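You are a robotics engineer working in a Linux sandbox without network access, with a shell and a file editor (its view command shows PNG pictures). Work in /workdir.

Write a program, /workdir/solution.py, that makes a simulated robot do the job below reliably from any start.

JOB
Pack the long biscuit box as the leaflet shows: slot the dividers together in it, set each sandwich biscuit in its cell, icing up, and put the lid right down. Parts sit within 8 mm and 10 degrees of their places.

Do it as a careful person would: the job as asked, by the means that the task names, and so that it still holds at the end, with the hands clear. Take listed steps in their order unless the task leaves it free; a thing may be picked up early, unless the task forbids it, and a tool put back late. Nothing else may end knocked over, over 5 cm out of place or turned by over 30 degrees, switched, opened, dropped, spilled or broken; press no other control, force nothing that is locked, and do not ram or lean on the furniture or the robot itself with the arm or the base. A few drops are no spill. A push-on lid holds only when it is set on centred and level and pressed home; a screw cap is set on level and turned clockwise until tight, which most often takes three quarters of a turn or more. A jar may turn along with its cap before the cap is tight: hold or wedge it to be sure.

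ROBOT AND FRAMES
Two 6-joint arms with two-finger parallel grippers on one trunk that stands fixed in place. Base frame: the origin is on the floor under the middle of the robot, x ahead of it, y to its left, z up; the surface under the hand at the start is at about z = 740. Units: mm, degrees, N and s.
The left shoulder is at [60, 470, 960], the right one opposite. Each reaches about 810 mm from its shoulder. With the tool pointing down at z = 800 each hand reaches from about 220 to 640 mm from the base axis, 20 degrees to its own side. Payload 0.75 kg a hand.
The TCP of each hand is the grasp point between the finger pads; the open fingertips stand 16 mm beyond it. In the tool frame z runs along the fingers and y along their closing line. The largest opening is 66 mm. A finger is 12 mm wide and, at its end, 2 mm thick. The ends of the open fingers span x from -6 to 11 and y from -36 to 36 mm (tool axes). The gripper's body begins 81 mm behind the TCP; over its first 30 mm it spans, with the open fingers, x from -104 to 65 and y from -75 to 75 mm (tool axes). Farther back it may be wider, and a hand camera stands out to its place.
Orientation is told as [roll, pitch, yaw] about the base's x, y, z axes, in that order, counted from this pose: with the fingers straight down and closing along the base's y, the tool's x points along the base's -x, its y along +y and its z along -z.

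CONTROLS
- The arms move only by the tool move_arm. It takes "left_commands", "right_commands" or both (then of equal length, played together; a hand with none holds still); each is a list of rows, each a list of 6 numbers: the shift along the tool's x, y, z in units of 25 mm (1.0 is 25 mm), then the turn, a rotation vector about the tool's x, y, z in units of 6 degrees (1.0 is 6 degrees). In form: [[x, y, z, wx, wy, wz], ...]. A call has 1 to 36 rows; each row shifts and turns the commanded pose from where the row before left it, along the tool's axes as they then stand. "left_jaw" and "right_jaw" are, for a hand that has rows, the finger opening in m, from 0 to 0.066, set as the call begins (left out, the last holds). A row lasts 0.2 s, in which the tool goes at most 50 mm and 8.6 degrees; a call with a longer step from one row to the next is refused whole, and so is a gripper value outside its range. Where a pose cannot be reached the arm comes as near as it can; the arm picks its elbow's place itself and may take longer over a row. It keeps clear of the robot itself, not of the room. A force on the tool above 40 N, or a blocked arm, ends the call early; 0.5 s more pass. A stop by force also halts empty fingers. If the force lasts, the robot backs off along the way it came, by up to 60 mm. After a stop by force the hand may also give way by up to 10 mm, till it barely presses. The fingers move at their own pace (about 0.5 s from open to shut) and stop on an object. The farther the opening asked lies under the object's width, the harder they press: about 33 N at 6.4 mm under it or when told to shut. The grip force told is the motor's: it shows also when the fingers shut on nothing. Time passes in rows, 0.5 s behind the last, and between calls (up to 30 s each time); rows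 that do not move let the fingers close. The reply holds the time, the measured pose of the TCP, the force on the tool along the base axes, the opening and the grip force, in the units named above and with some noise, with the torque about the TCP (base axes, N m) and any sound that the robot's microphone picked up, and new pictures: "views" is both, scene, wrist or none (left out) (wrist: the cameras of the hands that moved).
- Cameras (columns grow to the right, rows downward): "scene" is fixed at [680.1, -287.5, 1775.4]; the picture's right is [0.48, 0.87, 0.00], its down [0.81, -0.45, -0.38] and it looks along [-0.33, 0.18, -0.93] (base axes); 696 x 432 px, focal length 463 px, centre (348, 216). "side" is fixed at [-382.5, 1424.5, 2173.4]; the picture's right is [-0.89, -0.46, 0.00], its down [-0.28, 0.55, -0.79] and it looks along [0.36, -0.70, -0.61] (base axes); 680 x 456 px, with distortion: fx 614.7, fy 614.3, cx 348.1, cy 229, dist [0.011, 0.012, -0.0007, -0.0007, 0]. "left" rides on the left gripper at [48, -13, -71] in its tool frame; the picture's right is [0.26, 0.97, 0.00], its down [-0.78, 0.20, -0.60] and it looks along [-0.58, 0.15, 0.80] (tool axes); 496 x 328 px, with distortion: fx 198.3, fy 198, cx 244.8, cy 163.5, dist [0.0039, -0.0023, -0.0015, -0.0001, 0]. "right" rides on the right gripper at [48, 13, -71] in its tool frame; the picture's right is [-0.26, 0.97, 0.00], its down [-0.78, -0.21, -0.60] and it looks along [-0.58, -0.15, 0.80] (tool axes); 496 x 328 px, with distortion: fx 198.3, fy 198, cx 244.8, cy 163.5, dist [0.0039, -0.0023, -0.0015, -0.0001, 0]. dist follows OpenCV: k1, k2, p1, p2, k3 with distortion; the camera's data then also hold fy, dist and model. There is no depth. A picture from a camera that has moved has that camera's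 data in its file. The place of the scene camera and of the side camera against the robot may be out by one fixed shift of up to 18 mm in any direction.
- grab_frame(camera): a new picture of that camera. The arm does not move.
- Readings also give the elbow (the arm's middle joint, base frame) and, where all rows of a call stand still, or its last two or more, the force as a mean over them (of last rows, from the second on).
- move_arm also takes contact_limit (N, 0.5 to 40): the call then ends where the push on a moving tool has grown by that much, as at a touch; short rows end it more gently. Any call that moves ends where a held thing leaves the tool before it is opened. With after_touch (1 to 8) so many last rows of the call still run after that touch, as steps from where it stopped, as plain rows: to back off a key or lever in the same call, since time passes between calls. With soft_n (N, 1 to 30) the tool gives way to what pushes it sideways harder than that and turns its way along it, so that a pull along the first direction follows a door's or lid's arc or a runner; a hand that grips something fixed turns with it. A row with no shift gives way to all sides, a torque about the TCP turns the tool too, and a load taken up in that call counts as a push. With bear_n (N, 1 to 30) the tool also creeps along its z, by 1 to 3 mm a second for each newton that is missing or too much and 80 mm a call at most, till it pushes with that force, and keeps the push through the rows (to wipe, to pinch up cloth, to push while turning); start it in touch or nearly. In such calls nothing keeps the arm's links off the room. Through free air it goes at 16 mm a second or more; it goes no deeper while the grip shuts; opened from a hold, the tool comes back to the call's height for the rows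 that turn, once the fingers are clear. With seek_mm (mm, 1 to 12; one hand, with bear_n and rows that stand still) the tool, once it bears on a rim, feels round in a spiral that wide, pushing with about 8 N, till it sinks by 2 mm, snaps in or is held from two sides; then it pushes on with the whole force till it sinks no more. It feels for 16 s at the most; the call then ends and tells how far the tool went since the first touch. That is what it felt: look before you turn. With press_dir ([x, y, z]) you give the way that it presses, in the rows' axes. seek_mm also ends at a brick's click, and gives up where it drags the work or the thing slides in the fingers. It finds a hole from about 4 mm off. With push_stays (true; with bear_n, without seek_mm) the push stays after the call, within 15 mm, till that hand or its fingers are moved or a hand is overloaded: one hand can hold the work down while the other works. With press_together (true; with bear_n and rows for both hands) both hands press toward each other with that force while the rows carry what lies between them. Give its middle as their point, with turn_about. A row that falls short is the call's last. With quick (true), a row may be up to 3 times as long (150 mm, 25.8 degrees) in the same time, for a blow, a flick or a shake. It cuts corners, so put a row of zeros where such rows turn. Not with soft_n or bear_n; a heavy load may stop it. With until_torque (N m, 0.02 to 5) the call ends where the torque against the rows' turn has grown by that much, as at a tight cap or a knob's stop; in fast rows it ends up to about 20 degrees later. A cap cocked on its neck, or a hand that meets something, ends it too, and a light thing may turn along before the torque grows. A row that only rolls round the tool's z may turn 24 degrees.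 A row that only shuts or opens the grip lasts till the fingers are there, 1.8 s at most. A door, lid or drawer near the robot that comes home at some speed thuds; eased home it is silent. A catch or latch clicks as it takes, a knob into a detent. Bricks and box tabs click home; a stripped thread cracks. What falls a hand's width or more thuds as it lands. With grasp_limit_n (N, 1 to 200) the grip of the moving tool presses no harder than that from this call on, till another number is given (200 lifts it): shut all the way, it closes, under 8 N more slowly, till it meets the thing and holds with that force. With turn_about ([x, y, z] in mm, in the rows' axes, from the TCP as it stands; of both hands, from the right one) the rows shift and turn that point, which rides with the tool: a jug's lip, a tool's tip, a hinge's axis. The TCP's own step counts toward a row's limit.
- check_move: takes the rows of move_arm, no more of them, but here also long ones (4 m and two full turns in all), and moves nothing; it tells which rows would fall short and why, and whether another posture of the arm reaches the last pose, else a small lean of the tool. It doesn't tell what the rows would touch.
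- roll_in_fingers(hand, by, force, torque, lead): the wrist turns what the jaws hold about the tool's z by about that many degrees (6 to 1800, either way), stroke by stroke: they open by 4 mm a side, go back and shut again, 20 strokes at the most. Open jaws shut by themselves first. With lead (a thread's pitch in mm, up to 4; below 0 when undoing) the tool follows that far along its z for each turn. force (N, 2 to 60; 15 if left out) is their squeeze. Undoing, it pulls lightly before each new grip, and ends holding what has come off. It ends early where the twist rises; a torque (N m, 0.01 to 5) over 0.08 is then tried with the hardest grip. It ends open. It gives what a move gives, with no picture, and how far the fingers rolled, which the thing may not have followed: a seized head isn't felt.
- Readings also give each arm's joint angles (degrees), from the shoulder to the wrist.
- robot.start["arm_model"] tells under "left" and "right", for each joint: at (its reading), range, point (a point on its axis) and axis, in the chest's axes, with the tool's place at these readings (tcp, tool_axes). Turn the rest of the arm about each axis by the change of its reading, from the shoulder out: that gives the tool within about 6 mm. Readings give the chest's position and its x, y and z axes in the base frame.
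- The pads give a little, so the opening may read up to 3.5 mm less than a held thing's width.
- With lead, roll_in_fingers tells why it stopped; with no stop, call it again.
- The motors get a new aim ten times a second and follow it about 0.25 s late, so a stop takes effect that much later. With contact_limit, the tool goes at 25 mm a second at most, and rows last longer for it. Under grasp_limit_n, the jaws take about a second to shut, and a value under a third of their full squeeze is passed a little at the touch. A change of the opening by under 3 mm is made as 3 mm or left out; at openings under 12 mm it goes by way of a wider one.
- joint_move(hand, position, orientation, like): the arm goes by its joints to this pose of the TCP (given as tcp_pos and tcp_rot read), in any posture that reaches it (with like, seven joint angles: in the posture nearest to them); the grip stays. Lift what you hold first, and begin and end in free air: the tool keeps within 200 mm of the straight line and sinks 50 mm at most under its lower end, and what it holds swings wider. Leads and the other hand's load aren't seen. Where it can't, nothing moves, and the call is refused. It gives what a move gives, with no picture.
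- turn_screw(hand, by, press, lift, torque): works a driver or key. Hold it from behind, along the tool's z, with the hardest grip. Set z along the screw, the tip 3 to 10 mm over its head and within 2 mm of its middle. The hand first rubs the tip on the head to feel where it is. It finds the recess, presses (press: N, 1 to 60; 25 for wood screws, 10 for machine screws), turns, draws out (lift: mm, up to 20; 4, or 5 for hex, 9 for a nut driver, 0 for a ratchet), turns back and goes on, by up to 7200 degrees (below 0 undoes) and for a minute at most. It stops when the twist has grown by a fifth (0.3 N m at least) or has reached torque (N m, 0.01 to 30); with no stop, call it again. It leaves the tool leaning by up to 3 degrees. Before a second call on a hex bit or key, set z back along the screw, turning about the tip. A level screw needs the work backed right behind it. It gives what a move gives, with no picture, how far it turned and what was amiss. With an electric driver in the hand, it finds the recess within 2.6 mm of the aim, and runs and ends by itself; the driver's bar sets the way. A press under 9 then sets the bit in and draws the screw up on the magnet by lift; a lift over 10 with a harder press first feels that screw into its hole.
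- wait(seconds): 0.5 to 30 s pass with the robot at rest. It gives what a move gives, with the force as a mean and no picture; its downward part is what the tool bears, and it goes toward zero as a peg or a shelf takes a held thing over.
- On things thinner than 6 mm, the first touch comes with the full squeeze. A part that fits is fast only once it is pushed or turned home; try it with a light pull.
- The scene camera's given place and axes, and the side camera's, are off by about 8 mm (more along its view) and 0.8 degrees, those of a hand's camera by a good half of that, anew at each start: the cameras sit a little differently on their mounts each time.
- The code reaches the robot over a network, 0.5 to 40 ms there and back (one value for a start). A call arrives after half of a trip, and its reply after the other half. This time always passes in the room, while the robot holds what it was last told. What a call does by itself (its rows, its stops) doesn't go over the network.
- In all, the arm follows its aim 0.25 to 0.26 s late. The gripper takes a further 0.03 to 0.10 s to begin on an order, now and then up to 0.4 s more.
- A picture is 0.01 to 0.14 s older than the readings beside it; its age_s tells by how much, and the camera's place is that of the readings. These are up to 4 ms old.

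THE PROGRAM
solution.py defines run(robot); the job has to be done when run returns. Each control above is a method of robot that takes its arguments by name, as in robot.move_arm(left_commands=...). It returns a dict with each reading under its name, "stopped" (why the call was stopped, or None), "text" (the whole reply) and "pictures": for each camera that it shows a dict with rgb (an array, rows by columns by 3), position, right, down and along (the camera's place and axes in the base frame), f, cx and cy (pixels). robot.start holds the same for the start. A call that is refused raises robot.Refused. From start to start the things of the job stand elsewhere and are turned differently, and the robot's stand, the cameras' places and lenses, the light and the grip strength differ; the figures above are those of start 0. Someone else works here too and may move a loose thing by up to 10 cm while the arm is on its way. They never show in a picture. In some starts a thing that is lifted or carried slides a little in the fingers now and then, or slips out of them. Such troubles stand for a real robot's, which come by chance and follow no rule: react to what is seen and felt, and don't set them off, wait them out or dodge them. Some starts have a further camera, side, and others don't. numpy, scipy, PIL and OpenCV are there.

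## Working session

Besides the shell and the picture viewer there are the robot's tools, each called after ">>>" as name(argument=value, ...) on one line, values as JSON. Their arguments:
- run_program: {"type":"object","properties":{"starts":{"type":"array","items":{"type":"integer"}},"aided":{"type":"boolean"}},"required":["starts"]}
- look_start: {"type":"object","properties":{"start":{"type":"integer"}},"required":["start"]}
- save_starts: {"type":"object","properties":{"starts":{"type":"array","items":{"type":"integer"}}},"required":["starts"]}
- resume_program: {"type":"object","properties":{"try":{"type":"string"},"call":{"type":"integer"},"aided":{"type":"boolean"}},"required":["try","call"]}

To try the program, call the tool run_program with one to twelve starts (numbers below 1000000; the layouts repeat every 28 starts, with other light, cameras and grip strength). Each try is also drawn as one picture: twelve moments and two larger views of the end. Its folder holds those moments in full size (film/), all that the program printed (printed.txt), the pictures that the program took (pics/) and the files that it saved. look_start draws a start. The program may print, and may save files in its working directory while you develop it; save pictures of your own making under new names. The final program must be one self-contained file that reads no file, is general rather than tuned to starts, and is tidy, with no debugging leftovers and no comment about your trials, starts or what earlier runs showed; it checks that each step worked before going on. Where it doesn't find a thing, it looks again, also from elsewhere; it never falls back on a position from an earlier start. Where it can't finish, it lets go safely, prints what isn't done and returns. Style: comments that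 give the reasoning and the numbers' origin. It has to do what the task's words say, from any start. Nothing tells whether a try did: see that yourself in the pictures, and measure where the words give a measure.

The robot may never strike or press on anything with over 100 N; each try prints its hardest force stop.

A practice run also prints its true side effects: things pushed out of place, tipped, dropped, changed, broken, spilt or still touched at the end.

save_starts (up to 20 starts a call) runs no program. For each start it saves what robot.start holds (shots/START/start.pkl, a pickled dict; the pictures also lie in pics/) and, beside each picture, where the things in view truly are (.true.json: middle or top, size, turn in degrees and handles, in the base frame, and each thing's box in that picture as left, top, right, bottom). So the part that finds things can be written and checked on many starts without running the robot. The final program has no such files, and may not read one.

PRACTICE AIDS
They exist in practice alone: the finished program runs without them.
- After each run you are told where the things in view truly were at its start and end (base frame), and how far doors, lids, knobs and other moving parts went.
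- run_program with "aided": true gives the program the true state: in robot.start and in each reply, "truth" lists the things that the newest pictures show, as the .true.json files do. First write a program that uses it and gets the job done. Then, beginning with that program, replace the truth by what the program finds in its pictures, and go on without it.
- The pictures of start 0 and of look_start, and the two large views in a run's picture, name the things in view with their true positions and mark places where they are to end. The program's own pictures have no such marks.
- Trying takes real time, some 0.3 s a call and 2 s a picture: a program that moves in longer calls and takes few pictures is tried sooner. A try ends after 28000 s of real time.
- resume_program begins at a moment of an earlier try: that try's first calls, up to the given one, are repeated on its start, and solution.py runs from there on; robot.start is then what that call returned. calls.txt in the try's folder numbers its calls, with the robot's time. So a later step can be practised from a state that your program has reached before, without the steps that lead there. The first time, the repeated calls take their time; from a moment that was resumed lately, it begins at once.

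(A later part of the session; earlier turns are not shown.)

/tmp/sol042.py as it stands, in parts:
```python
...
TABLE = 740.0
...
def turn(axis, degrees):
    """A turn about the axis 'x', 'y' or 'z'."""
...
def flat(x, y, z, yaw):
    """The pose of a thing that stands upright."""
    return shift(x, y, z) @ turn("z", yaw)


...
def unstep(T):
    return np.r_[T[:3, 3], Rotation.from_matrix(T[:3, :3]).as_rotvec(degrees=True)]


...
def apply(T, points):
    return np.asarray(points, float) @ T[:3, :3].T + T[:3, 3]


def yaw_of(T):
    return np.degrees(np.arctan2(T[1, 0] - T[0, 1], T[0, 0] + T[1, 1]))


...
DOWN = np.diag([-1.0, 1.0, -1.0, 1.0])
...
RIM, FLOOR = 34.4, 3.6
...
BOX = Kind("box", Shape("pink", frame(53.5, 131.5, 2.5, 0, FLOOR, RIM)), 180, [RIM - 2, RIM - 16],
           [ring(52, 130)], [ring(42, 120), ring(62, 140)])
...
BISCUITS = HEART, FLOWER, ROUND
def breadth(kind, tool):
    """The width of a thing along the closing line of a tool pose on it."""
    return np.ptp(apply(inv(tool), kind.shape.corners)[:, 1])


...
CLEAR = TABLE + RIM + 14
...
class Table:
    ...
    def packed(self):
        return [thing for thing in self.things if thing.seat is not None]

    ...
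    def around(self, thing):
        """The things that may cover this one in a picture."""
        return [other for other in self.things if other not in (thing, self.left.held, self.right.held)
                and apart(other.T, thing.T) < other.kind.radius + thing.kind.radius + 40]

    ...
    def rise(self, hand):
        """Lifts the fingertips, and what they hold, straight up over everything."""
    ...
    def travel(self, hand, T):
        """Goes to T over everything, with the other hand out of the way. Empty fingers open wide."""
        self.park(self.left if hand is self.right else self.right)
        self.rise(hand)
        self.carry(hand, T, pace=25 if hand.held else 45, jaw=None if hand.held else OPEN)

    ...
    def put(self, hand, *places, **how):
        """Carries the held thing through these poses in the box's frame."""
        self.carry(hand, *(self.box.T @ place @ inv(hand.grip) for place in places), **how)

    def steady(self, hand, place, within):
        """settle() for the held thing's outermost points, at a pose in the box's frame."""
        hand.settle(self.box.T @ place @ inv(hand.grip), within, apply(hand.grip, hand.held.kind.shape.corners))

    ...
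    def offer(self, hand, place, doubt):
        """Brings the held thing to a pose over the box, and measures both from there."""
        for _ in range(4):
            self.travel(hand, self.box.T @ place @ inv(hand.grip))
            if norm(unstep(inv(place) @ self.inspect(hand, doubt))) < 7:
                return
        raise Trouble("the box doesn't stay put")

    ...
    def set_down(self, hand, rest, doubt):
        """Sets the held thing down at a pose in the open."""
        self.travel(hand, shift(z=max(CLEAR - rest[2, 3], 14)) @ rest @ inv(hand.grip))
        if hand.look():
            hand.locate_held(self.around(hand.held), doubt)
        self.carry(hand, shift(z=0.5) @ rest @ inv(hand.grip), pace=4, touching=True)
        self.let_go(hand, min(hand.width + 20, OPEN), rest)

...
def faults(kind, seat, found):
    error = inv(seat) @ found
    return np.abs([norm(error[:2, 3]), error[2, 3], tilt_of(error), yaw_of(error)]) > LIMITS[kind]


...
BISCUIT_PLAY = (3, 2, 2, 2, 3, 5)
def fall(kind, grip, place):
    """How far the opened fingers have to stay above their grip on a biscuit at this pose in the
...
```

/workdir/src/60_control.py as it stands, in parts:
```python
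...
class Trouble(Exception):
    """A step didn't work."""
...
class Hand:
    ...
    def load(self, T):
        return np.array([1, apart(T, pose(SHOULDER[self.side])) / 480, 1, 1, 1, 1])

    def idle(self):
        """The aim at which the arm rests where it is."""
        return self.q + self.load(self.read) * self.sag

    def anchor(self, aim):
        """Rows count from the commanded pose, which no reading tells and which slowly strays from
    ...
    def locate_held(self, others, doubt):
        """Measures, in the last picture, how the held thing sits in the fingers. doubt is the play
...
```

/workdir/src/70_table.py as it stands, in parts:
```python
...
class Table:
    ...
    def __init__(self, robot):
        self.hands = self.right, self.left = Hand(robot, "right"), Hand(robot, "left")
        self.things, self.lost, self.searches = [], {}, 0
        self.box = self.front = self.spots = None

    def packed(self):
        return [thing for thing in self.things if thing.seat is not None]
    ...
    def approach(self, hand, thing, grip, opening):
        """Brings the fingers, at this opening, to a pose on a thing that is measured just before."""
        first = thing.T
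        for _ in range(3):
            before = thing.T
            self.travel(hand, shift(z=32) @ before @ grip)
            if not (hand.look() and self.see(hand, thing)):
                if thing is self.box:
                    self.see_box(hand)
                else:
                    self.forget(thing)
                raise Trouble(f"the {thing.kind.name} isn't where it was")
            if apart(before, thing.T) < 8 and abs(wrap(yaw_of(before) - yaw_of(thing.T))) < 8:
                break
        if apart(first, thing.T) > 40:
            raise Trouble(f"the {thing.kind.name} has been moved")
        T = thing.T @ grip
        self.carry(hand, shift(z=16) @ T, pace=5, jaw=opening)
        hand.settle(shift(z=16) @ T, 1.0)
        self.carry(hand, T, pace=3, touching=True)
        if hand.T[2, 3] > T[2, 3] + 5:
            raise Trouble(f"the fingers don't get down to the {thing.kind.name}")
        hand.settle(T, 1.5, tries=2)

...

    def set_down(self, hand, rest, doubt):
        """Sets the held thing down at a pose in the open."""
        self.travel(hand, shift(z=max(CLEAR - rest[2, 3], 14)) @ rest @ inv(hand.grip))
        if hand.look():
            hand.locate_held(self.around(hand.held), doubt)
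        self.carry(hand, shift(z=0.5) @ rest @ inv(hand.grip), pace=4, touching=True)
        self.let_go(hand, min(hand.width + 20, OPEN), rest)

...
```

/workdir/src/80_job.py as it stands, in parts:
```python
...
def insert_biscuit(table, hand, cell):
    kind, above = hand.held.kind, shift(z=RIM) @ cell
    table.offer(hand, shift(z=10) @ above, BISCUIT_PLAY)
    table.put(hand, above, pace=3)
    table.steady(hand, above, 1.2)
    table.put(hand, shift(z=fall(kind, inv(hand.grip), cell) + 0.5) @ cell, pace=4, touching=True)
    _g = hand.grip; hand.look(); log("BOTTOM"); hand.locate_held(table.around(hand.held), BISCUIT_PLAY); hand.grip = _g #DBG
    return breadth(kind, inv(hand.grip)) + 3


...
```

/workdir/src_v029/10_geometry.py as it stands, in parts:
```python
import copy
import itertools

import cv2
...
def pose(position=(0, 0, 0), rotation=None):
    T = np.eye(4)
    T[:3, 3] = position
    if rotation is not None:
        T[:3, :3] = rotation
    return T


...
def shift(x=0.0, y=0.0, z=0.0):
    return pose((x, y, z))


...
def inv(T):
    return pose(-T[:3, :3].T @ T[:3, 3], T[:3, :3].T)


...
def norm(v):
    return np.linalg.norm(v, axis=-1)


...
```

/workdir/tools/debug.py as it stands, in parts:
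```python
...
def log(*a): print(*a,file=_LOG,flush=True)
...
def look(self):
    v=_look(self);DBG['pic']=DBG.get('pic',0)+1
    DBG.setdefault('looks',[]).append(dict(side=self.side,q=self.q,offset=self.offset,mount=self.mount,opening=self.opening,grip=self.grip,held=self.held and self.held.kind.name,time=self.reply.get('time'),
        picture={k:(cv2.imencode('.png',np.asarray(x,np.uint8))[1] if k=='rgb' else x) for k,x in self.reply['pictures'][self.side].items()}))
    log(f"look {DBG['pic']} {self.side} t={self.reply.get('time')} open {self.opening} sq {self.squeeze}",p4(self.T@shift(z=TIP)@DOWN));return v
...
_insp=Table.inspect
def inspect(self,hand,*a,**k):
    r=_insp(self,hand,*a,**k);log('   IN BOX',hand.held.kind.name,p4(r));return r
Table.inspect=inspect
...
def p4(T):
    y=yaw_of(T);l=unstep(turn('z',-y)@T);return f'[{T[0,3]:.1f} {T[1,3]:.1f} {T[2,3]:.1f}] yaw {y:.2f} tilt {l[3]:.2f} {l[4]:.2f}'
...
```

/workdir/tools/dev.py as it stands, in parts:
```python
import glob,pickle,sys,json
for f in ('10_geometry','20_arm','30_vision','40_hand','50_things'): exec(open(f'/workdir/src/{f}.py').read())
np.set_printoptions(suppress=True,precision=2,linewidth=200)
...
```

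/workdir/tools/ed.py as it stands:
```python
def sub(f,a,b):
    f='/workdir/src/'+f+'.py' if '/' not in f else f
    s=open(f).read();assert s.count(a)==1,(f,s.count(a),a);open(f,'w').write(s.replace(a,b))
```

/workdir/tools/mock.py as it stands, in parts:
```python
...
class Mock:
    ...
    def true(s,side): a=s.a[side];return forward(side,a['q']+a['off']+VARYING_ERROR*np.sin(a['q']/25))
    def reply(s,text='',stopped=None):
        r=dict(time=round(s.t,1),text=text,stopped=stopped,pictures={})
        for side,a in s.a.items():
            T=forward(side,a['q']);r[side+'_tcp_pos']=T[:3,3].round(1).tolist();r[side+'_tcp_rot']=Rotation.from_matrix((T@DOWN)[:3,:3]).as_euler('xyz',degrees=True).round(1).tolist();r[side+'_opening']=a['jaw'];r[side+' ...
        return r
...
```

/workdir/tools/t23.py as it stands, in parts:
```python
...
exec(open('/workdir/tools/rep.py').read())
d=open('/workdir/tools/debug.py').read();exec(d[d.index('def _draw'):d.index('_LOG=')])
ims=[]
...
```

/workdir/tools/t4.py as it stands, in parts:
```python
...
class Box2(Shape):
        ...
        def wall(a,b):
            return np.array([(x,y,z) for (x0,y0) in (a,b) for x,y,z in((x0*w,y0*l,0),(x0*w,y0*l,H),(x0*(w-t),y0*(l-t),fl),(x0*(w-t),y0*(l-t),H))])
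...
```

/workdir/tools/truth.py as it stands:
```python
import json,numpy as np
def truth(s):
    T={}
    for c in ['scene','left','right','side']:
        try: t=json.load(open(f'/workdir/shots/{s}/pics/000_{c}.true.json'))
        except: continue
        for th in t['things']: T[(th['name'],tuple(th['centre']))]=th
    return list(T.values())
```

```bash
cd /workdir; grep -n -A32 "^class Contour" src/30_vision.py; grep -n -B6 -A1 "IN BOX flower \[2.\.. 5" runs/042_start119/log.txt runs/042_start121/log.txt | grep -v "mv \|box" | cut -c1-170; cat tools/multi.py | head -30
```

```text
259:class Contour(Shape):
260-    """A shape whose outline is given point by point, each with a point inside the shape."""
261-
262-    def __init__(self, colour, solid, points, tangents, insides):
263-        super().__init__(colour, [solid], spacing=100.0)
264-        self.points, self.tangents, self.insides = points, tangents, insides
265-
266-    def outline(self, view, T, others=()):
267-        pixels, out = normals(view, T, self.points, self.tangents)
268-        sign = np.sign(((pixels - view.project(apply(T, self.insides))) * out).sum(axis=1))[:, None]
269-        # On the near side, the icing's edge lies before the biscuit's own baked flank.
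270-        backed = np.isfinite(self.depth(T, view.rays(pixels + 6 * sign * out)))
271-        return self.in_the_clear(view, T, self.points, self.tangents * sign, others, backed)
272-
runs/042_start119/log.txt-339-look 44 left t=357.0 open 28.7 sq 4.3 [405.3 -98.3 802.8] yaw -82.25 tilt -0.72 -27.87
runs/042_start119/log.txt-340-   fit 105 <genexpr> flower m46 s0.82 pic 44 [ 0.7  -0.71  1.28  0.45 -0.21  0.14]
runs/042_start119/log.txt-341-   fit 106 <genexpr> flower m52 s0.88 pic 44 [-0.79 -0.12  3.84 -0.77 -1.23  0.42]
runs/042_start119/log.txt:344:   IN BOX flower [29.3 54.4 46.1] yaw -0.74 tilt 0.29 0.29
--
runs/042_start121/log.txt-379-   fit 106 <genexpr> flower m39 s0.75 pic 47 [-0.26 -1.14  0.26 -0.69  0.5  -0.17]
runs/042_start121/log.txt-380-   fit 107 <genexpr> flower m52 s0.84 pic 47 [-3.95 -0.11  5.99 -0.72 -1.83  0.04]
runs/042_start121/log.txt:385:   IN BOX flower [25.8 53.0 49.7] yaw 0.38 tilt 0.88 -0.24
import sys,pickle,cv2,numpy as np
# multi.py cols scale run:item ... ; item = fit number or pN; suffix z crops the middle and zooms
cols=int(sys.argv[1]);sc=float(sys.argv[2]);ims=[];C={}
for arg in sys.argv[3:]:
    r,a=arg.split(':');z=a.endswith('z');a=a.rstrip('z')
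    D=C.setdefault(r,pickle.load(open(f'/workdir/runs/{r}/dbg.pkl','rb')))
    if a[0]=='p':
        im=cv2.imdecode(D['looks'][int(a[1:])-1]['picture']['rgb'],1)[::-1,::-1,::-1];im=cv2.resize((255*(im/255)**.8).astype(np.uint8),(744,492),interpolation=cv2.INTER_CUBIC)
    else: im=cv2.imdecode(D['ims'][int(a)],1)
    if z: im=cv2.resize(im[170:416,186:558],(744,492),interpolation=cv2.INTER_CUBIC)
    cv2.putText(im,r[-3:]+' '+a,(4,486),0,.6,(0,255,255),2)
    ims.append(cv2.resize(im,None,fx=sc,fy=sc,interpolation=cv2.INTER_AREA))
while len(ims)%cols: ims.append(ims[0]*0)
cv2.imwrite('/workdir/v/a.png',np.vstack([np.hstack(ims[i:i+cols]) for i in range(0,len(ims),cols)]))
```

```bash
cd /workdir; cat > tools/zoom.py <<'E'
import sys,pickle,cv2,numpy as np
ims=[]
for arg in sys.argv[1:]:
    r,a=arg.split(':');D=pickle.load(open(f'/workdir/runs/{r}/dbg.pkl','rb'))
    im=cv2.imdecode(D['ims'][int(a)],1);g=(im[...,1]>230)&(im[...,0]<60)&(im[...,2]<60);v,u=np.nonzero(g[30:]);cu,cv=int(np.median(u)),int(np.median(v))+45
    im=cv2.resize(im[cv-80:cv+80,cu-80:cu+80],(400,400),interpolation=cv2.INTER_CUBIC);im=(255*(im/255)**.75).astype(np.uint8)
    cv2.putText(im,r[-3:]+' '+a,(4,390),0,.6,(0,255,255),2);ims.append(im)
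while len(ims)%3: ims.append(ims[0]*0)
cv2.imwrite('/workdir/v/a.png',np.vstack([np.hstack(ims[i:i+3]) for i in range(0,len(ims),3)]))
E
grep -B12 "fit 105 " runs/042_start119/log.txt | grep -v " mv " | cut -c1-150; grep -B12 "fit 106 " runs/042_start121/log.txt | grep -v " mv " | cut -c1-150; python3 tools/zoom.py 042_start119:104 042_start119:105 042_start119:106 042_start121:105 042_start121:106 042_start121:107
```

```text
   MEASURED short divider [-0.5 0.1 -0.2] yaw -1.49 tilt -0.07 0.10
look 43 left t=342.5 open 66.0 sq 0.2 [343.3 202.0 790.4] yaw -96.33 tilt 0.09 -27.98
   fit 104 locate flower m60 s0.83 pic 43 
      -> flower [340.7 208.9 744.0] yaw -6.38 tilt 0.00 0.00 off [ 0.51  0.08  0.41 -1.44 -0.26 -3.78]
shut left 28.8 4.6 (2.5,) [341.1 205.7 757.2] yaw -96.58 tilt 0.14 -27.81
look 44 left t=357.0 open 28.7 sq 4.3 [405.3 -98.3 802.8] yaw -82.25 tilt -0.72 -27.87
   fit 105 <genexpr> flower m46 s0.82 pic 44 [ 0.7  -0.71  1.28  0.45 -0.21  0.14]
look 46 left t=413.0 open 65.9 sq 0.0 [579.0 120.5 789.1] yaw -21.62 tilt -0.12 -34.95
   fit 105 locate flower m59 s0.82 pic 46 
      -> flower [574.8 124.4 744.0] yaw 9.15 tilt 0.00 0.00 off [ 0.54 -0.38  0.49 -3.16  2.76  0.5 ]
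shut left 29.8 3.6 (2.5,) [577.9 123.0 757.0] yaw -20.80 tilt -0.03 -34.88
look 47 left t=428.3 open 29.8 sq 3.2 [504.6 -68.9 803.3] yaw -38.88 tilt 0.12 -35.06
   fit 106 <genexpr> flower m39 s0.75 pic 47 [-0.26 -1.14  0.26 -0.69  0.5  -0.17]
numpy/_core/fromnumeric.py:3860: RuntimeWarning: Mean of empty slice.
  return _methods._mean(a, axis=axis, dtype=dtype,
numpy/_core/_methods.py:144: RuntimeWarning: invalid value encountered in scalar divide
  ret = ret.dtype.type(ret / rcount)
Traceback (most recent call last):
  File "/workdir/tools/zoom.py", line 5, in <module>
    im=cv2.imdecode(D['ims'][int(a)],1);g=(im[...,1]>230)&(im[...,0]<60)&(im[...,2]<60);v,u=np.nonzero(g[30:]);cu,cv=int(np.median(u)),int(np.median(v))+45
                                                                                                                     ~~~^^^^^^^^^^^^^^
ValueError: cannot convert float NaN to integer
```

View /workdir/v/a.png

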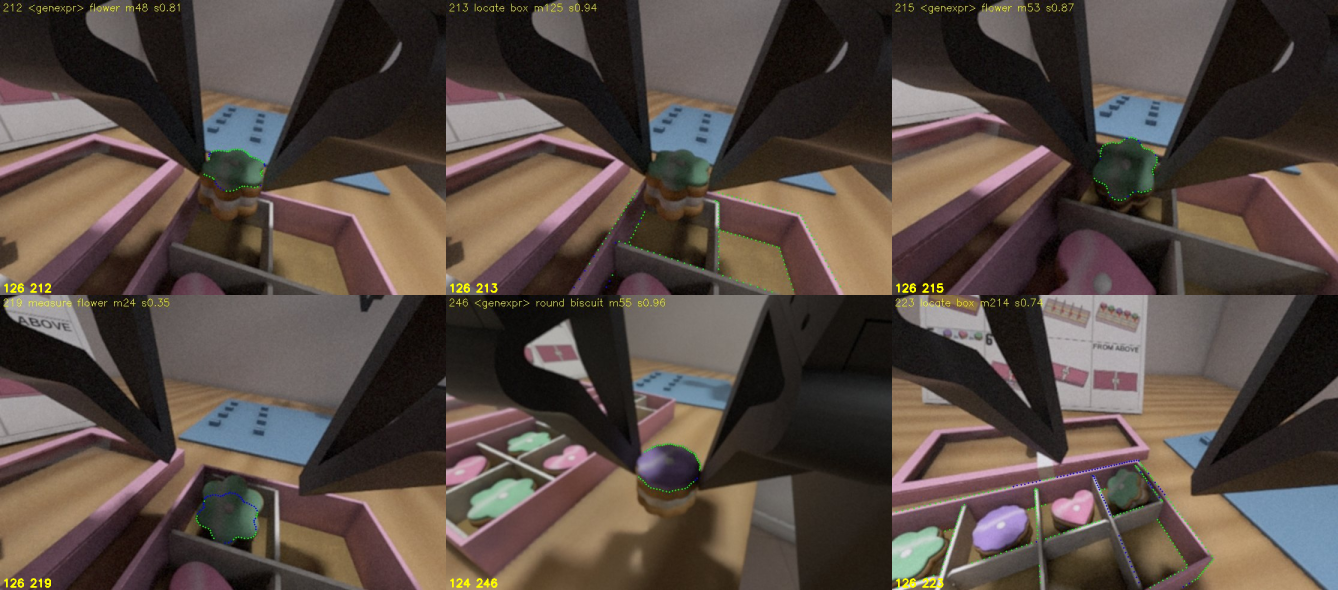

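```bash
cd /workdir; sed -i 's/g=(im\[...,1\]>230)&(im\[...,0\]<60)&(im\[...,2\]<60)/g=im[...,1].astype(int)-np.maximum(im[...,0],im[...,2])>90/' tools/zoom.py; python3 tools/zoom.py 042_start119:104 042_start119:105 042_start119:106 042_start121:105 042_start121:106 042_start121:107
```

```text
(no output)
```

View /workdir/v/a.png

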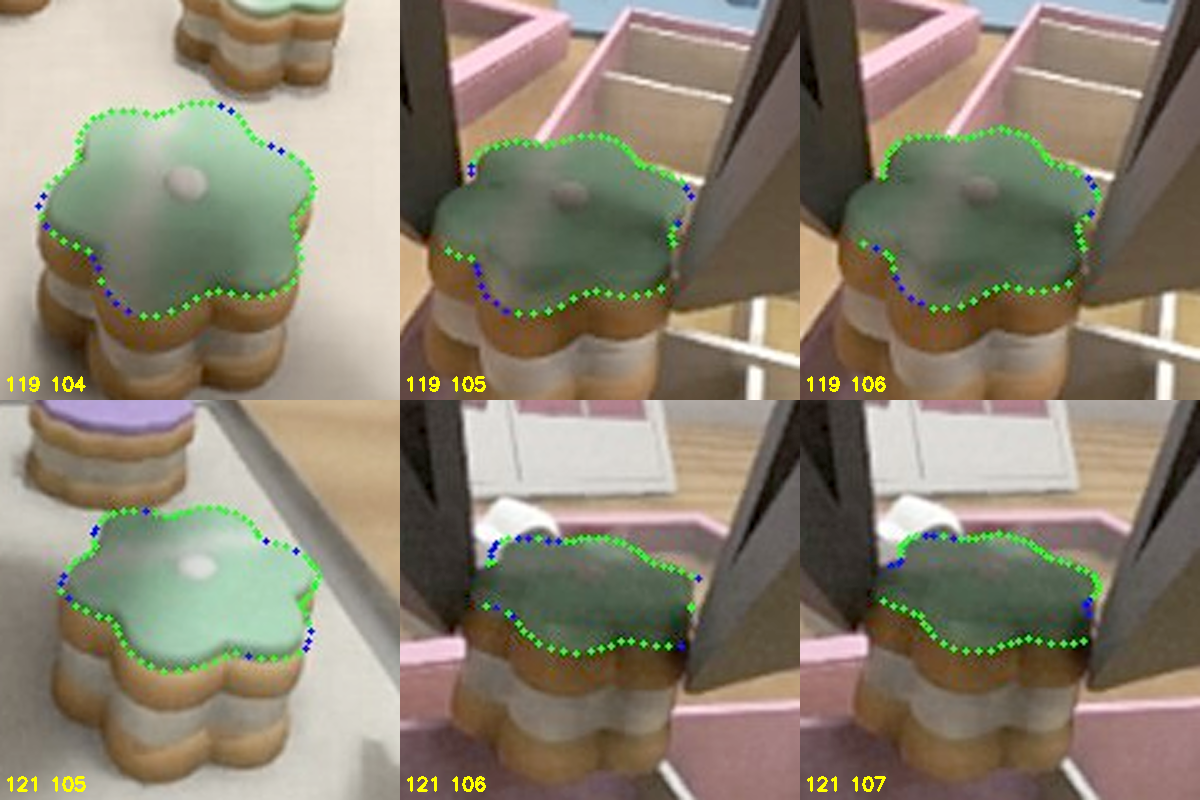

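```bash
cd /workdir; head -22 src/10_geometry.py; cat > /tmp/e.py <<'E'
exec(open('tools/ed.py').read())
sub('70_table','''        first = thing.T
        for _ in range(3):
            before = thing.T
''','''        first = thing.T
        self.rise(hand)
        with contextlib.suppress(hand.robot.Refused):
            hand.anchor(hand.idle())
        for _ in range(3):
            before = thing.T
''')
sub('10_geometry','import itertools\n','import contextlib\nimport itertools\n')
sub('70_table','''    def set_down(self, hand, rest, doubt):
        """Sets the held thing down at a pose in the open."""
        self.travel(hand, shift(z=max(CLEAR - rest[2, 3], 14)) @ rest @ inv(hand.grip))
        if hand.look():
''','''    def set_down(self, hand, rest, doubt=None):
        """Sets the held thing down at a pose in the open; with a doubt, it is measured first."""
        self.travel(hand, shift(z=max(CLEAR - rest[2, 3], 14)) @ rest @ inv(hand.grip))
        if doubt and hand.look():
''')
sub('70_table','''        self.box = self.front = self.spots = None
''','''        self.box = self.front = self.spots = None
        self.nudge = np.eye(4)
''')
sub('80_job','''    kind, above = hand.held.kind, shift(z=RIM) @ cell
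    table.offer(hand, shift(z=10) @ above, BISCUIT_PLAY)
    table.put(hand, above, pace=3)
    table.steady(hand, above, 1.2)
    table.put(hand, shift(z=fall(kind, inv(hand.grip), cell) + 0.5) @ cell, pace=4, touching=True)
    _g = hand.grip; hand.look(); log("BOTTOM"); hand.locate_held(table.around(hand.held), BISCUIT_PLAY); hand.grip = _g #DBG
    return breadth(kind, inv(hand.grip)) + 3
''','''    kind, above = hand.held.kind, shift(z=RIM) @ table.nudge @ cell
    table.offer(hand, shift(z=10) @ above, BISCUIT_PLAY)
    table.put(hand, above, pace=3)
    table.steady(hand, above, 1.2)
    grip, low = hand.grip, shift(z=fall(kind, inv(hand.grip), cell) + 0.5 - RIM) @ above
    table.put(hand, low, pace=4, touching=True)
    found, hand.grip = table.inspect(hand, BISCUIT_PLAY, box=False), grip
    if faults(kind, low, found)[1:3].any():
        # It has swivelled in the fingers, away from the wall. Set down, it stands level again.
        table.nudge = pose(np.r_[found[:2, 2], 0] * 3 / max(norm(found[:2, 2]), 0.15))
        table.set_down(hand, shift(z=2) @ hand.source)
        raise Trouble(f"the {kind.name} has caught on a wall")
    table.nudge = np.eye(4)
    return breadth(kind, inv(grip)) + 3
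''')
sub('tools/debug.py'.replace('tools','./tools'),"time=self.reply.get('time'),","time=self.reply.get('time'),truth=self.reply.get('truth'),")
sub('./tools/debug.py',"""    r=_insp(self,hand,*a,**k);log('   IN BOX',hand.held.kind.name,p4(r));return r""","""    g=hand.grip;r=_insp(self,hand,*a,**k);log('   IN BOX' if k.get('box',True) else '   LOW',hand.held.kind.name,p4(r))
    DBG.setdefault('insp',[]).append(dict(pic=DBG['pic'],kind=hand.held.kind.name,box=self.box.T,prior=g,grip=hand.grip,T=hand.T,found=r,low=not k.get('box',True),source=hand.source,parts=[(p.kind.name,p.T) for p in self.packed()]));return r""")
E
python3 /tmp/e.py; tools/build.sh src/*.py tools/debug.py; grep -n "joint_move" -A8 tools/mock.py | head -24; python3 -c "
import json;t=json.load(open('shots/5/pics/000_scene.true.json'));print([x for x in t['things'] if 'sandwich' in x['name']][:3])"
```

```text
import copy
import itertools

import cv2
import numpy as np
from scipy.linalg import block_diag
from scipy.spatial import ConvexHull
from scipy.spatial.transform import Rotation

# ---------------------------------------------------------------------------------------------
# Poses are 4 x 4 matrices, lengths are in mm and angles in degrees.
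# ---------------------------------------------------------------------------------------------

TABLE = 740.0


def pose(position=(0, 0, 0), rotation=None):
    T = np.eye(4)
    T[:3, 3] = position
    if rotation is not None:
        T[:3, :3] = rotation
    return T
1655 solution.py
65:    def joint_move(s,hand,position,orientation,like=None):
66-        a=s.a[hand];a['cmd']=pose(position)@DOWN;a['q']=joints(hand,a['cmd'])-SAG*.5;return s.reply()
67-    def wait(s,seconds): s.t+=seconds;return s.reply()
68-    def grab_frame(s,camera): return dict(pictures={camera:s.render(camera) if camera in s.a else s.st['pictures'][camera]})
69-    def drop(s,a):
70-        o=a['held'];a['held']=None;r=inv(s.box.T)@o.T;inside=(np.abs(r[:2,3])<(52,130)).all() and o is not s.box
71-        z=TABLE+(((RIM-16.5 if abs(yaw_of(r))<5 else RIM) if o.kind is LID else FLOOR) if inside else 4*(np.abs(apply(inv(s.tray),o.T[:3,3])[:2]-(12,0))<(142,105)).all())
72-        if o.T[2,3]-z>14 or o.T[2,3]-z<-7: print('MOCK release',o.kind.name,'from',round(o.T[2,3]-z,1))
73-        o.T=flat(o.T[0,3],o.T[1,3],z,yaw_of(o.T))
[{'name': 'heart sandwich biscuit', 'centre': [514.0, 57.0, 754.0], 'size': [39.0, 35.0, 21.0], 'yaw': -86.0, 'tilt': 0, 'foot_top_z': [744.0, 765.0], 'box': [269, 274, 285, 290]}, {'name': 'flower sandwich biscuit', 'centre': [438.0, 184.0, 754.0], 'size': [39.0, 36.0, 21.0], 'yaw': -86.0, 'tilt': 0, 'foot_top_z': [744.0, 765.0], 'box': [255, 340, 273, 357]}, {'name': 'round sandwich biscuit', 'centre': [641.0, 133.0, 754.0], 'size': [38.0, 38.0, 21.0], 'yaw': -86.0, 'tilt': 0, 'foot_top_z': [744.0, 765.0], 'box': [208, 263, 225, 280]}]
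```

```bash
cd /workdir; sed -i "s/a\['cmd'\]=pose(position)@DOWN;/a['cmd']=pose(position,Rotation.from_euler('xyz',orientation,degrees=True).as_matrix())@DOWN;/" tools/mock.py; timeout 400 python3 tools/mock.py 14 2>&1 | tail -5
```

```text
    like=self.reply[self.side + "_joint angles"]))
         ~~~~~~~~~~^^^^^^^^^^^^^^^^^^^^^^^^^^^^^
KeyError: 'right_joint angles'

mock 14: t=47 calls=30 pics=14 real=12 lo- sh- sh- sh- sh- he- fl- ro- he- fl- fl- he- ro- fl- he- li-
```

```bash
cd /workdir; grep -n "def reply" -A8 tools/mock.py | cut -c1-220; sed -i "s/r\[h+'_opening'\]=/r[h+'_joint angles']=[0]*7;r[h+'_opening']=/" tools/mock.py; grep -c "joint angles" tools/mock.py
```

```text
38:    def reply(s,text='',stopped=None):
39-        r=dict(time=round(s.t,1),text=text,stopped=stopped,pictures={})
40-        for side,a in s.a.items():
41-            T=forward(side,a['q']);r[side+'_tcp_pos']=T[:3,3].round(1).tolist();r[side+'_tcp_rot']=Rotation.from_matrix((T@DOWN)[:3,:3]).as_euler('xyz',degrees=True).round(1).tolist();r[side+'_opening']=a['jaw'];r[sid
42-        return r
43-    def render(s,side):
44-        s.pics+=1;a=s.a[side];v=a['v'];H=s.true(side);C=H@a['mount'];rays=a['rays'];w=rays@C[:3,:3].T.astype(np.float32)
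45-        z=((TABLE-C[2,3])/np.minimum(w[...,2],-1e-3)).astype(np.float32);im=np.where((C[0,3]+z*w[...,0]>s.edge)[...,None],np.float32(COL['wood']),np.float32(COL['floor']))
46-        items=s.static+[(o.T,p) for o in s.obj for p in s.solids[o.kind]]+[(H,sol('dark',[on_finger(p,k,a['jaw']) for p in(WEDGE,KNUCKLE) for k in(1,-1)]))]
1
```

```bash
cd /workdir; sed -i "s/r\[side+'_opening'\]=a/r[side+'_joint angles']=[0]*7;r[side+'_opening']=a/" tools/mock.py; timeout 400 python3 tools/mock.py 14 2>&1 | tail -5
```

```text
MOCK release flower from 15.8
The box is packed and its lid is down.
mock 14: t=596 calls=365 pics=95 real=66 lo(-1,-2,0) sh(-0,76,0) sh(0,-79,0) sh(0,23,0) sh(1,-28,0) he(-26,51,-0) fl(28,48,-0) ro(25,-4,0) he(25,103,-1) fl(-26,-54,0) fl(-26,99,-1) he(24,-54,-0) ro(-25,-3,-0) fl(25,-105,-1) he(-25,-106,0) li(0,-1,0)
```

>>> run_program(starts=[119,121,123,126,127,124], aided=true)

```text
start 119: the program ran to its end; ended at 876 s after 479 calls; force stops 0; side effects: none; picture: runs/044_start119/film.png
truly, at the start (base frame, mm): long biscuit box middle [379.0, -155.0, 757.0], turned -82.0 degrees; long divider middle [379.0, -524.0, 759.0], turned -65.0 degrees; short divider middle [466.0, -401.0, 759.0], turned 25.0 degrees; short divider middle [487.0, -447.0, 759.0], turned 25.0 degrees; short divider middle [507.0, -492.0, 759.0], turned 25.0 degrees; short divider middle [528.0, -538.0, 759.0], turned 25.0 degrees; heart sandwich biscuit middle [393.0, 67.0, 754.0], turned -96.0 degrees; flower sandwich biscuit middle [342.0, 206.0, 754.0], turned -96.0 degrees; round sandwich biscuit middle [532.0, 119.0, 754.0], turned -96.0 degrees; heart sandwich biscuit middle [408.0, 199.0, 754.0], turned -96.0 degrees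; flower sandwich biscuit middle [459.0, 60.0, 754.0], turned -96.0 degrees; flower sandwich biscuit middle [335.0, 140.0, 754.0], turned -96.0 degrees; heart sandwich biscuit middle [473.0, 192.0, 754.0], turned -96.0 degrees; round sandwich biscuit middle [525.0, 53.0, 754.0], turned -96.0 degrees; flower sandwich biscuit middle [401.0, 133.0, 754.0], turned -96.0 degrees; heart sandwich biscuit middle [328.0, 75.0, 754.0], turned -96.0 degrees
truly, at the end (base frame, mm): long biscuit box middle [382.0, -151.0, 757.0], turned -82.0 degrees; long divider middle [381.0, -151.0, 757.0], turned 98.0 degrees; short divider middle [391.0, -229.0, 757.0], turned 8.0 degrees; short divider middle [378.0, -125.0, 757.0], turned 8.0 degrees; short divider middle [371.0, -74.0, 757.0], turned 7.0 degrees; short divider middle [385.0, -177.0, 757.0], turned 8.0 degrees; heart sandwich biscuit middle [415.0, -197.0, 754.0], turned -83.0 degrees; flower sandwich biscuit middle [401.0, -101.0, 754.0], turned -82.0 degrees; round sandwich biscuit middle [407.0, -148.0, 754.0], turned -82.0 degrees; heart sandwich biscuit middle [352.0, -108.0, 754.0], turned -82.0 degrees; flower sandwich biscuit middle [363.0, -201.0, 754.0], turned -82.0 degrees; flower sandwich biscuit middle [420.0, -247.0, 754.0], turned -82.0 degrees; heart sandwich biscuit middle [369.0, -257.0, 754.0], turned -81.0 degrees; round sandwich biscuit middle [354.0, -156.0, 754.0], turned -82.0 degrees; flower sandwich biscuit middle [342.0, -53.0, 754.0], turned -82.0 degrees; heart sandwich biscuit middle [395.0, -44.0, 754.0], turned -83.0 degrees
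Trouble: the heart isn't where it was.
The box is packed and its lid is down.

start 121: the program ran to its end; ended at 965 s after 537 calls; force stops 0; side effects: none; picture: runs/044_start121/film.png
truly, at the start (base frame, mm): long biscuit box middle [473.0, -119.0, 757.0], turned -99.0 degrees; long divider middle [443.0, -420.0, 759.0], turned -104.0 degrees; short divider middle [598.0, -411.0, 759.0], turned -24.0 degrees; short divider middle [578.0, -457.0, 759.0], turned -24.0 degrees; short divider middle [558.0, -503.0, 759.0], turned -24.0 degrees; short divider middle [538.0, -549.0, 759.0], turned -24.0 degrees; heart sandwich biscuit middle [522.0, 114.0, 754.0], turned -82.0 degrees; flower sandwich biscuit middle [438.0, 235.0, 754.0], turned -82.0 degrees; round sandwich biscuit middle [644.0, 197.0, 754.0], turned -82.0 degrees; heart sandwich biscuit middle [504.0, 244.0, 754.0], turned -82.0 degrees; flower sandwich biscuit middle [587.0, 122.0, 754.0], turned -82.0 degrees; flower sandwich biscuit middle [447.0, 170.0, 754.0], turned -82.0 degrees; heart sandwich biscuit middle [569.0, 253.0, 754.0], turned -82.0 degrees; round sandwich biscuit middle [652.0, 131.0, 754.0], turned -82.0 degrees; flower sandwich biscuit middle [513.0, 179.0, 754.0], turned -82.0 degrees; heart sandwich biscuit middle [456.0, 105.0, 754.0], turned -82.0 degrees
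truly, at the end (base frame, mm): long biscuit box middle [474.0, -115.0, 757.0], turned -98.0 degrees; long divider middle [474.0, -115.0, 757.0], turned -98.0 degrees; short divider middle [464.0, -192.0, 757.0], turned -8.0 degrees; short divider middle [471.0, -141.0, 757.0], turned -9.0 degrees; short divider middle [478.0, -89.0, 757.0], turned -10.0 degrees; short divider middle [485.0, -38.0, 757.0], turned -9.0 degrees; heart sandwich biscuit middle [456.0, -62.0, 754.0], turned -97.0 degrees; flower sandwich biscuit middle [509.0, -69.0, 754.0], turned -98.0 degrees; round sandwich biscuit middle [500.0, -120.0, 754.0], turned -98.0 degrees; heart sandwich biscuit middle [432.0, -214.0, 754.0], turned -97.0 degrees; flower sandwich biscuit middle [440.0, -163.0, 754.0], turned -97.0 degrees; flower sandwich biscuit middle [462.0, -8.0, 754.0], turned -99.0 degrees; heart sandwich biscuit middle [492.0, -171.0, 754.0], turned -98.0 degrees; round sandwich biscuit middle [447.0, -112.0, 754.0], turned -97.0 degrees; flower sandwich biscuit middle [485.0, -220.0, 754.0], turned -97.0 degrees; heart sandwich biscuit middle [520.0, -11.0, 754.0], turned -101.0 degrees
The box is packed and its lid is down.

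start 123: the program ran to its end; ended at 1086 s after 592 calls; force stops 0; side effects: none; picture: runs/044_start123/film.png
truly, at the start (base frame, mm): long biscuit box middle [492.0, -148.0, 757.0], turned -87.0 degrees; long divider middle [432.0, -457.0, 759.0], turned -102.0 degrees; short divider middle [575.0, -410.0, 759.0], turned -12.0 degrees; short divider middle [565.0, -459.0, 759.0], turned -12.0 degrees; short divider middle [554.0, -508.0, 759.0], turned -12.0 degrees; short divider middle [544.0, -557.0, 759.0], turned -12.0 degrees; heart sandwich biscuit middle [488.0, 84.0, 754.0], turned -101.0 degrees; flower sandwich biscuit middle [449.0, 226.0, 754.0], turned -101.0 degrees; round sandwich biscuit middle [630.0, 122.0, 754.0], turned -101.0 degrees; heart sandwich biscuit middle [514.0, 213.0, 754.0], turned -101.0 degrees; flower sandwich biscuit middle [552.0, 70.0, 754.0], turned -101.0 degrees; flower sandwich biscuit middle [436.0, 161.0, 754.0], turned -101.0 degrees; heart sandwich biscuit middle [578.0, 200.0, 754.0], turned -101.0 degrees; round sandwich biscuit middle [617.0, 57.0, 754.0], turned -101.0 degrees; flower sandwich biscuit middle [501.0, 148.0, 754.0], turned -101.0 degrees; heart sandwich biscuit middle [423.0, 97.0, 754.0], turned -101.0 degrees
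truly, at the end (base frame, mm): long biscuit box middle [490.0, -155.0, 757.0], turned -85.0 degrees; long divider middle [491.0, -154.0, 757.0], turned -85.0 degrees; short divider middle [498.0, -232.0, 757.0], turned 5.0 degrees; short divider middle [489.0, -129.0, 757.0], turned 5.0 degrees; short divider middle [484.0, -77.0, 757.0], turned 4.0 degrees; short divider middle [494.0, -180.0, 757.0], turned 4.0 degrees; heart sandwich biscuit middle [474.0, -261.0, 754.0], turned -84.0 degrees; flower sandwich biscuit middle [513.0, -100.0, 754.0], turned -85.0 degrees; round sandwich biscuit middle [519.0, -152.0, 754.0], turned -84.0 degrees; heart sandwich biscuit middle [457.0, -106.0, 754.0], turned -83.0 degrees; flower sandwich biscuit middle [460.0, -57.0, 754.0], turned -84.0 degrees; flower sandwich biscuit middle [469.0, -208.0, 754.0], turned -84.0 degrees; heart sandwich biscuit middle [518.0, -206.0, 754.0], turned -82.0 degrees; round sandwich biscuit middle [464.0, -156.0, 754.0], turned -84.0 degrees; flower sandwich biscuit middle [525.0, -253.0, 754.0], turned -84.0 degrees; heart sandwich biscuit middle [508.0, -46.0, 754.0], turned -86.0 degrees
Trouble: the flower isn't where it was.
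The box is packed and its lid is down.

start 126: the program ran to its end; ended at 856 s after 483 calls; force stops 0; side effects: none; picture: runs/044_start126/film.png
truly, at the start (base frame, mm): long biscuit box middle [374.0, 8.0, 757.0], turned -84.0 degrees; long divider middle [343.0, -357.0, 759.0], turned -83.0 degrees; short divider middle [463.0, -267.0, 759.0], turned 7.0 degrees; short divider middle [469.0, -317.0, 759.0], turned 7.0 degrees; short divider middle [475.0, -367.0, 759.0], turned 7.0 degrees; short divider middle [481.0, -416.0, 759.0], turned 7.0 degrees; heart sandwich biscuit middle [375.0, 214.0, 754.0], turned -93.0 degrees; flower sandwich biscuit middle [315.0, 349.0, 754.0], turned -93.0 degrees; round sandwich biscuit middle [510.0, 273.0, 754.0], turned -93.0 degrees; heart sandwich biscuit middle [381.0, 345.0, 754.0], turned -93.0 degrees; flower sandwich biscuit middle [440.0, 210.0, 754.0], turned -93.0 degrees; flower sandwich biscuit middle [312.0, 283.0, 754.0], turned -93.0 degrees; heart sandwich biscuit middle [447.0, 342.0, 754.0], turned -93.0 degrees; round sandwich biscuit middle [506.0, 207.0, 754.0], turned -93.0 degrees; flower sandwich biscuit middle [378.0, 279.0, 754.0], turned -93.0 degrees; heart sandwich biscuit middle [309.0, 217.0, 754.0], turned -93.0 degrees
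truly, at the end (base frame, mm): long biscuit box middle [376.0, 0.0, 757.0], turned -81.0 degrees; long divider middle [377.0, 1.0, 757.0], turned -81.0 degrees; short divider middle [388.0, -76.0, 757.0], turned 8.0 degrees; short divider middle [373.0, 26.0, 757.0], turned 8.0 degrees; short divider middle [365.0, 78.0, 757.0], turned 8.0 degrees; short divider middle [380.0, -25.0, 757.0], turned 9.0 degrees; heart sandwich biscuit middle [340.0, 49.0, 754.0], turned -81.0 degrees; flower sandwich biscuit middle [393.0, 57.0, 754.0], turned -82.0 degrees; round sandwich biscuit middle [401.0, 4.0, 754.0], turned -82.0 degrees; heart sandwich biscuit middle [387.0, 109.0, 754.0], turned -83.0 degrees; flower sandwich biscuit middle [360.0, -51.0, 754.0], turned -80.0 degrees; flower sandwich biscuit middle [335.0, 100.0, 754.0], turned -81.0 degrees; heart sandwich biscuit middle [412.0, -51.0, 754.0], turned -75.0 degrees; round sandwich biscuit middle [350.0, -2.0, 754.0], turned -81.0 degrees; flower sandwich biscuit middle [418.0, -99.0, 754.0], turned -81.0 degrees; heart sandwich biscuit middle [365.0, -103.0, 754.0], turned -81.0 degrees
Trouble: the long divider has been moved.
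Trouble: the left arm can't reach [366. -87. 824.].
Trouble: the left arm can't reach [366. -87. 824.].
The box is packed and its lid is down.

start 127: the program ran to its end; ended at 972 s after 546 calls; force stops 0; side effects: none; picture: runs/044_start127/film.png
truly, at the start (base frame, mm): long biscuit box middle [360.0, -172.0, 757.0], turned -83.0 degrees; long divider middle [347.0, -476.0, 759.0], turned -87.0 degrees; short divider middle [472.0, -394.0, 759.0], turned 3.0 degrees; short divider middle [475.0, -444.0, 759.0], turned 3.0 degrees; short divider middle [478.0, -494.0, 759.0], turned 3.0 degrees; short divider middle [481.0, -544.0, 759.0], turned 3.0 degrees; heart sandwich biscuit middle [366.0, 69.0, 754.0], turned -95.0 degrees; flower sandwich biscuit middle [311.0, 206.0, 754.0], turned -95.0 degrees; round sandwich biscuit middle [503.0, 124.0, 754.0], turned -95.0 degrees; heart sandwich biscuit middle [377.0, 201.0, 754.0], turned -95.0 degrees; flower sandwich biscuit middle [431.0, 64.0, 754.0], turned -95.0 degrees; flower sandwich biscuit middle [305.0, 140.0, 754.0], turned -95.0 degrees; heart sandwich biscuit middle [442.0, 195.0, 754.0], turned -95.0 degrees; round sandwich biscuit middle [497.0, 58.0, 754.0], turned -95.0 degrees; flower sandwich biscuit middle [371.0, 135.0, 754.0], turned -95.0 degrees; heart sandwich biscuit middle [300.0, 75.0, 754.0], turned -95.0 degrees
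truly, at the end (base frame, mm): long biscuit box middle [366.0, -164.0, 757.0], turned -83.0 degrees; long divider middle [367.0, -163.0, 757.0], turned 97.0 degrees; short divider middle [377.0, -240.0, 757.0], turned 7.0 degrees; short divider middle [370.0, -189.0, 757.0], turned 5.0 degrees; short divider middle [363.0, -137.0, 757.0], turned 5.0 degrees; short divider middle [357.0, -86.0, 757.0], turned 4.0 degrees; heart sandwich biscuit middle [401.0, -213.0, 754.0], turned -84.0 degrees; flower sandwich biscuit middle [327.0, -66.0, 754.0], turned -83.0 degrees; round sandwich biscuit middle [394.0, -161.0, 754.0], turned -83.0 degrees; heart sandwich biscuit middle [353.0, -269.0, 754.0], turned -83.0 degrees; flower sandwich biscuit middle [385.0, -112.0, 754.0], turned -82.0 degrees; flower sandwich biscuit middle [405.0, -260.0, 754.0], turned -81.0 degrees; heart sandwich biscuit middle [331.0, -115.0, 754.0], turned -80.0 degrees; round sandwich biscuit middle [340.0, -164.0, 754.0], turned -82.0 degrees; flower sandwich biscuit middle [347.0, -218.0, 754.0], turned -82.0 degrees; heart sandwich biscuit middle [380.0, -56.0, 754.0], turned -84.0 degrees
Trouble: the short divider isn't where it was.
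Trouble: the flower has caught on a wall.
The box is packed and its lid is down.

start 124: the program ran to its end; ended at 906 s after 502 calls; force stops 0; side effects: none; picture: runs/044_start124/film.png
truly, at the start (base frame, mm): long biscuit box middle [381.0, -140.0, 757.0], turned -85.0 degrees; long divider middle [355.0, -490.0, 759.0], turned -75.0 degrees; short divider middle [462.0, -385.0, 759.0], turned 15.0 degrees; short divider middle [474.0, -433.0, 759.0], turned 15.0 degrees; short divider middle [487.0, -481.0, 759.0], turned 15.0 degrees; short divider middle [500.0, -530.0, 759.0], turned 15.0 degrees; heart sandwich biscuit middle [388.0, 78.0, 754.0], turned -96.0 degrees; flower sandwich biscuit middle [337.0, 216.0, 754.0], turned -96.0 degrees; round sandwich biscuit middle [526.0, 129.0, 754.0], turned -96.0 degrees; heart sandwich biscuit middle [402.0, 209.0, 754.0], turned -96.0 degrees; flower sandwich biscuit middle [453.0, 71.0, 754.0], turned -96.0 degrees; flower sandwich biscuit middle [329.0, 151.0, 754.0], turned -96.0 degrees; heart sandwich biscuit middle [468.0, 202.0, 754.0], turned -96.0 degrees; round sandwich biscuit middle [519.0, 63.0, 754.0], turned -96.0 degrees; flower sandwich biscuit middle [395.0, 143.0, 754.0], turned -96.0 degrees; heart sandwich biscuit middle [322.0, 85.0, 754.0], turned -96.0 degrees
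truly, at the end (base frame, mm): long biscuit box middle [384.0, -129.0, 757.0], turned -86.0 degrees; long divider middle [384.0, -128.0, 757.0], turned 94.0 degrees; short divider middle [382.0, -102.0, 757.0], turned 5.0 degrees; short divider middle [390.0, -206.0, 757.0], turned 0.0 degrees; short divider middle [386.0, -153.0, 757.0], turned 4.0 degrees; short divider middle [378.0, -50.0, 757.0], turned 4.0 degrees; heart sandwich biscuit middle [415.0, -176.0, 754.0], turned -87.0 degrees; flower sandwich biscuit middle [417.0, -228.0, 754.0], turned -84.0 degrees; round sandwich biscuit middle [409.0, -125.0, 754.0], turned -84.0 degrees; heart sandwich biscuit middle [364.0, -233.0, 754.0], turned -84.0 degrees; flower sandwich biscuit middle [407.0, -76.0, 754.0], turned -85.0 degrees; flower sandwich biscuit middle [349.0, -29.0, 754.0], turned -83.0 degrees; heart sandwich biscuit middle [355.0, -82.0, 754.0], turned -85.0 degrees; round sandwich biscuit middle [357.0, -130.0, 754.0], turned -86.0 degrees; flower sandwich biscuit middle [360.0, -182.0, 754.0], turned -85.0 degrees; heart sandwich biscuit middle [402.0, -21.0, 754.0], turned -86.0 degrees
Trouble: the heart isn't where it was.
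The box is packed and its lid is down.
```

```bash
cd /workdir; cat > tools/t47.py <<'E'
import pickle,glob,sys,numpy as np
for f in sorted(glob.glob('src/[1-8]*.py')): exec(open(f).read())
np.set_printoptions(suppress=True,precision=1,linewidth=200)
KIND={k.name:k for k in BISCUITS}
def items(run):
  for f in sorted(glob.glob(f'runs/{run}_*/dbg.pkl')):
    D=pickle.load(open(f,'rb'))
    for s in D['insp']:
        if s['kind'] not in KIND: continue
        lk=D['looks'][s['pic']-1];tr=lk['truth'];tr=tr['things'] if isinstance(tr,dict) else tr
        box=[t for t in tr if t['name']=='long biscuit box'];bs=[t for t in tr if t['name'].startswith(s['kind'].split()[0]+' sand')]
        if not box or not bs: continue
        cards=[t for t in tr if t['name']=='short divider']
        B=flat(*box[0]['centre'][:2],TABLE,box[0]['yaw']+90)
        rel=[apply(inv(B),t['centre']) for t in bs];p=min(rel,key=lambda p:norm(p-apply(s['found'],(0,0,10.3))))
        yield f,D,s,lk,B,p
if __name__=='__main__':
  R=[]
  for f,D,s,lk,B,p in items(sys.argv[1]):
    H=inv(s['box'])@s['T']@DOWN;y=yaw_of(H);lean=-unstep(turn('z',-y)@H)[4]
    e=p-apply(s['found'],(0,0,10.3));e0=p-apply(inv(s['box'])@s['T']@s['prior'],(0,0,10.3));Rz=turn('z',-y)[:3,:3]
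    R.append((s['kind'][0],s['low'],lean,*(Rz@e),*(Rz@e0),*e))
  for k in 'frh':
   for low in (False,):
    for lo,hi in ((-5,4),(4,11),(11,18),(18,25),(25,40)):
        A=np.array([r[3:] for r in R if lo<=r[2]<hi and r[0]==k and r[1]==low])
        if len(A): print(k,low,lo,hi,len(A),'fwd,side,up',A[:,:3].mean(0),'sd',A[:,:3].std(0),'prior',A[:,3:6].mean(0),A[:,3:6].std(0),'boxframe',A[:,6:].mean(0))
E
python3 tools/t47.py 044
```

```text
f False -5 4 9 fwd,side,up [0.2 0.1 1.1] sd [0.5 0.9 0.6] prior [0.7 0.1 0.6] [0.7 0.9 0.9] boxframe [-0.2  0.2  1.1]
f False 4 11 1 fwd,side,up [ 0.1 -0.1  0.4] sd [0. 0. 0.] prior [ 1.7 -0.1  1.7] [0. 0. 0.] boxframe [ 0.1 -0.1  0.4]
f False 11 18 9 fwd,side,up [ 1.  -0.3  0.1] sd [0.6 1.1 1.1] prior [ 1.8 -0.4 -0.6] [1.1 1.  1.6] boxframe [ 1.  -0.4  0.1]
f False 18 25 2 fwd,side,up [ 2.  -0.5  0.7] sd [0.4 0.1 0.6] prior [ 2.2 -0.4 -0.9] [0.4 0.2 1.3] boxframe [2.  0.5 0.7]
f False 25 40 10 fwd,side,up [ 4.2  0.1 -0.8] sd [0.9 0.5 0.7] prior [ 4.8  0.2 -1.6] [1.1 0.5 1. ] boxframe [ 1.1  1.2 -0.8]
r False -5 4 5 fwd,side,up [0.3 0.3 1.8] sd [0.4 0.7 0.4] prior [1.2 0.4 2.2] [0.6 0.7 0.8] boxframe [0.2 0.2 1.8]
r False 4 11 8 fwd,side,up [ 0.6 -0.1 -0. ] sd [0.4 0.7 0.4] prior [ 0.9 -0.1  0.6] [0.8 0.7 1.1] boxframe [ 0.1  0.2 -0. ]
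h False -5 4 8 fwd,side,up [-1.   0.2  2.4] sd [1.  0.9 0.7] prior [-0.1  0.2  2.1] [0.8 0.9 0.6] boxframe [-0.7  0.6  2.4]
h False 4 11 3 fwd,side,up [-0.3 -1.6  2.1] sd [1.  0.3 1. ] prior [ 0.6 -1.7  2. ] [1.2 0.2 1.7] boxframe [-0.8 -1.7  2.1]
h False 11 18 7 fwd,side,up [ 1.8 -0.4 -0.4] sd [2.5 0.9 2.1] prior [ 2.9 -0.1 -1.2] [1.  0.8 0.8] boxframe [ 0.9  0.5 -0.4]
h False 18 25 8 fwd,side,up [ 2.  -0.2 -0.1] sd [1.6 1.1 1. ] prior [ 2.8 -0.1  0.3] [1.7 1.  1.3] boxframe [ 0.7 -0.1 -0.1]
h False 25 40 3 fwd,side,up [ 4.5 -0.6 -0.2] sd [2.2 0.2 0.9] prior [ 4.  -0.4 -1.2] [2.2 0.5 1.4] boxframe [ 3.4  1.6 -0.2]
```

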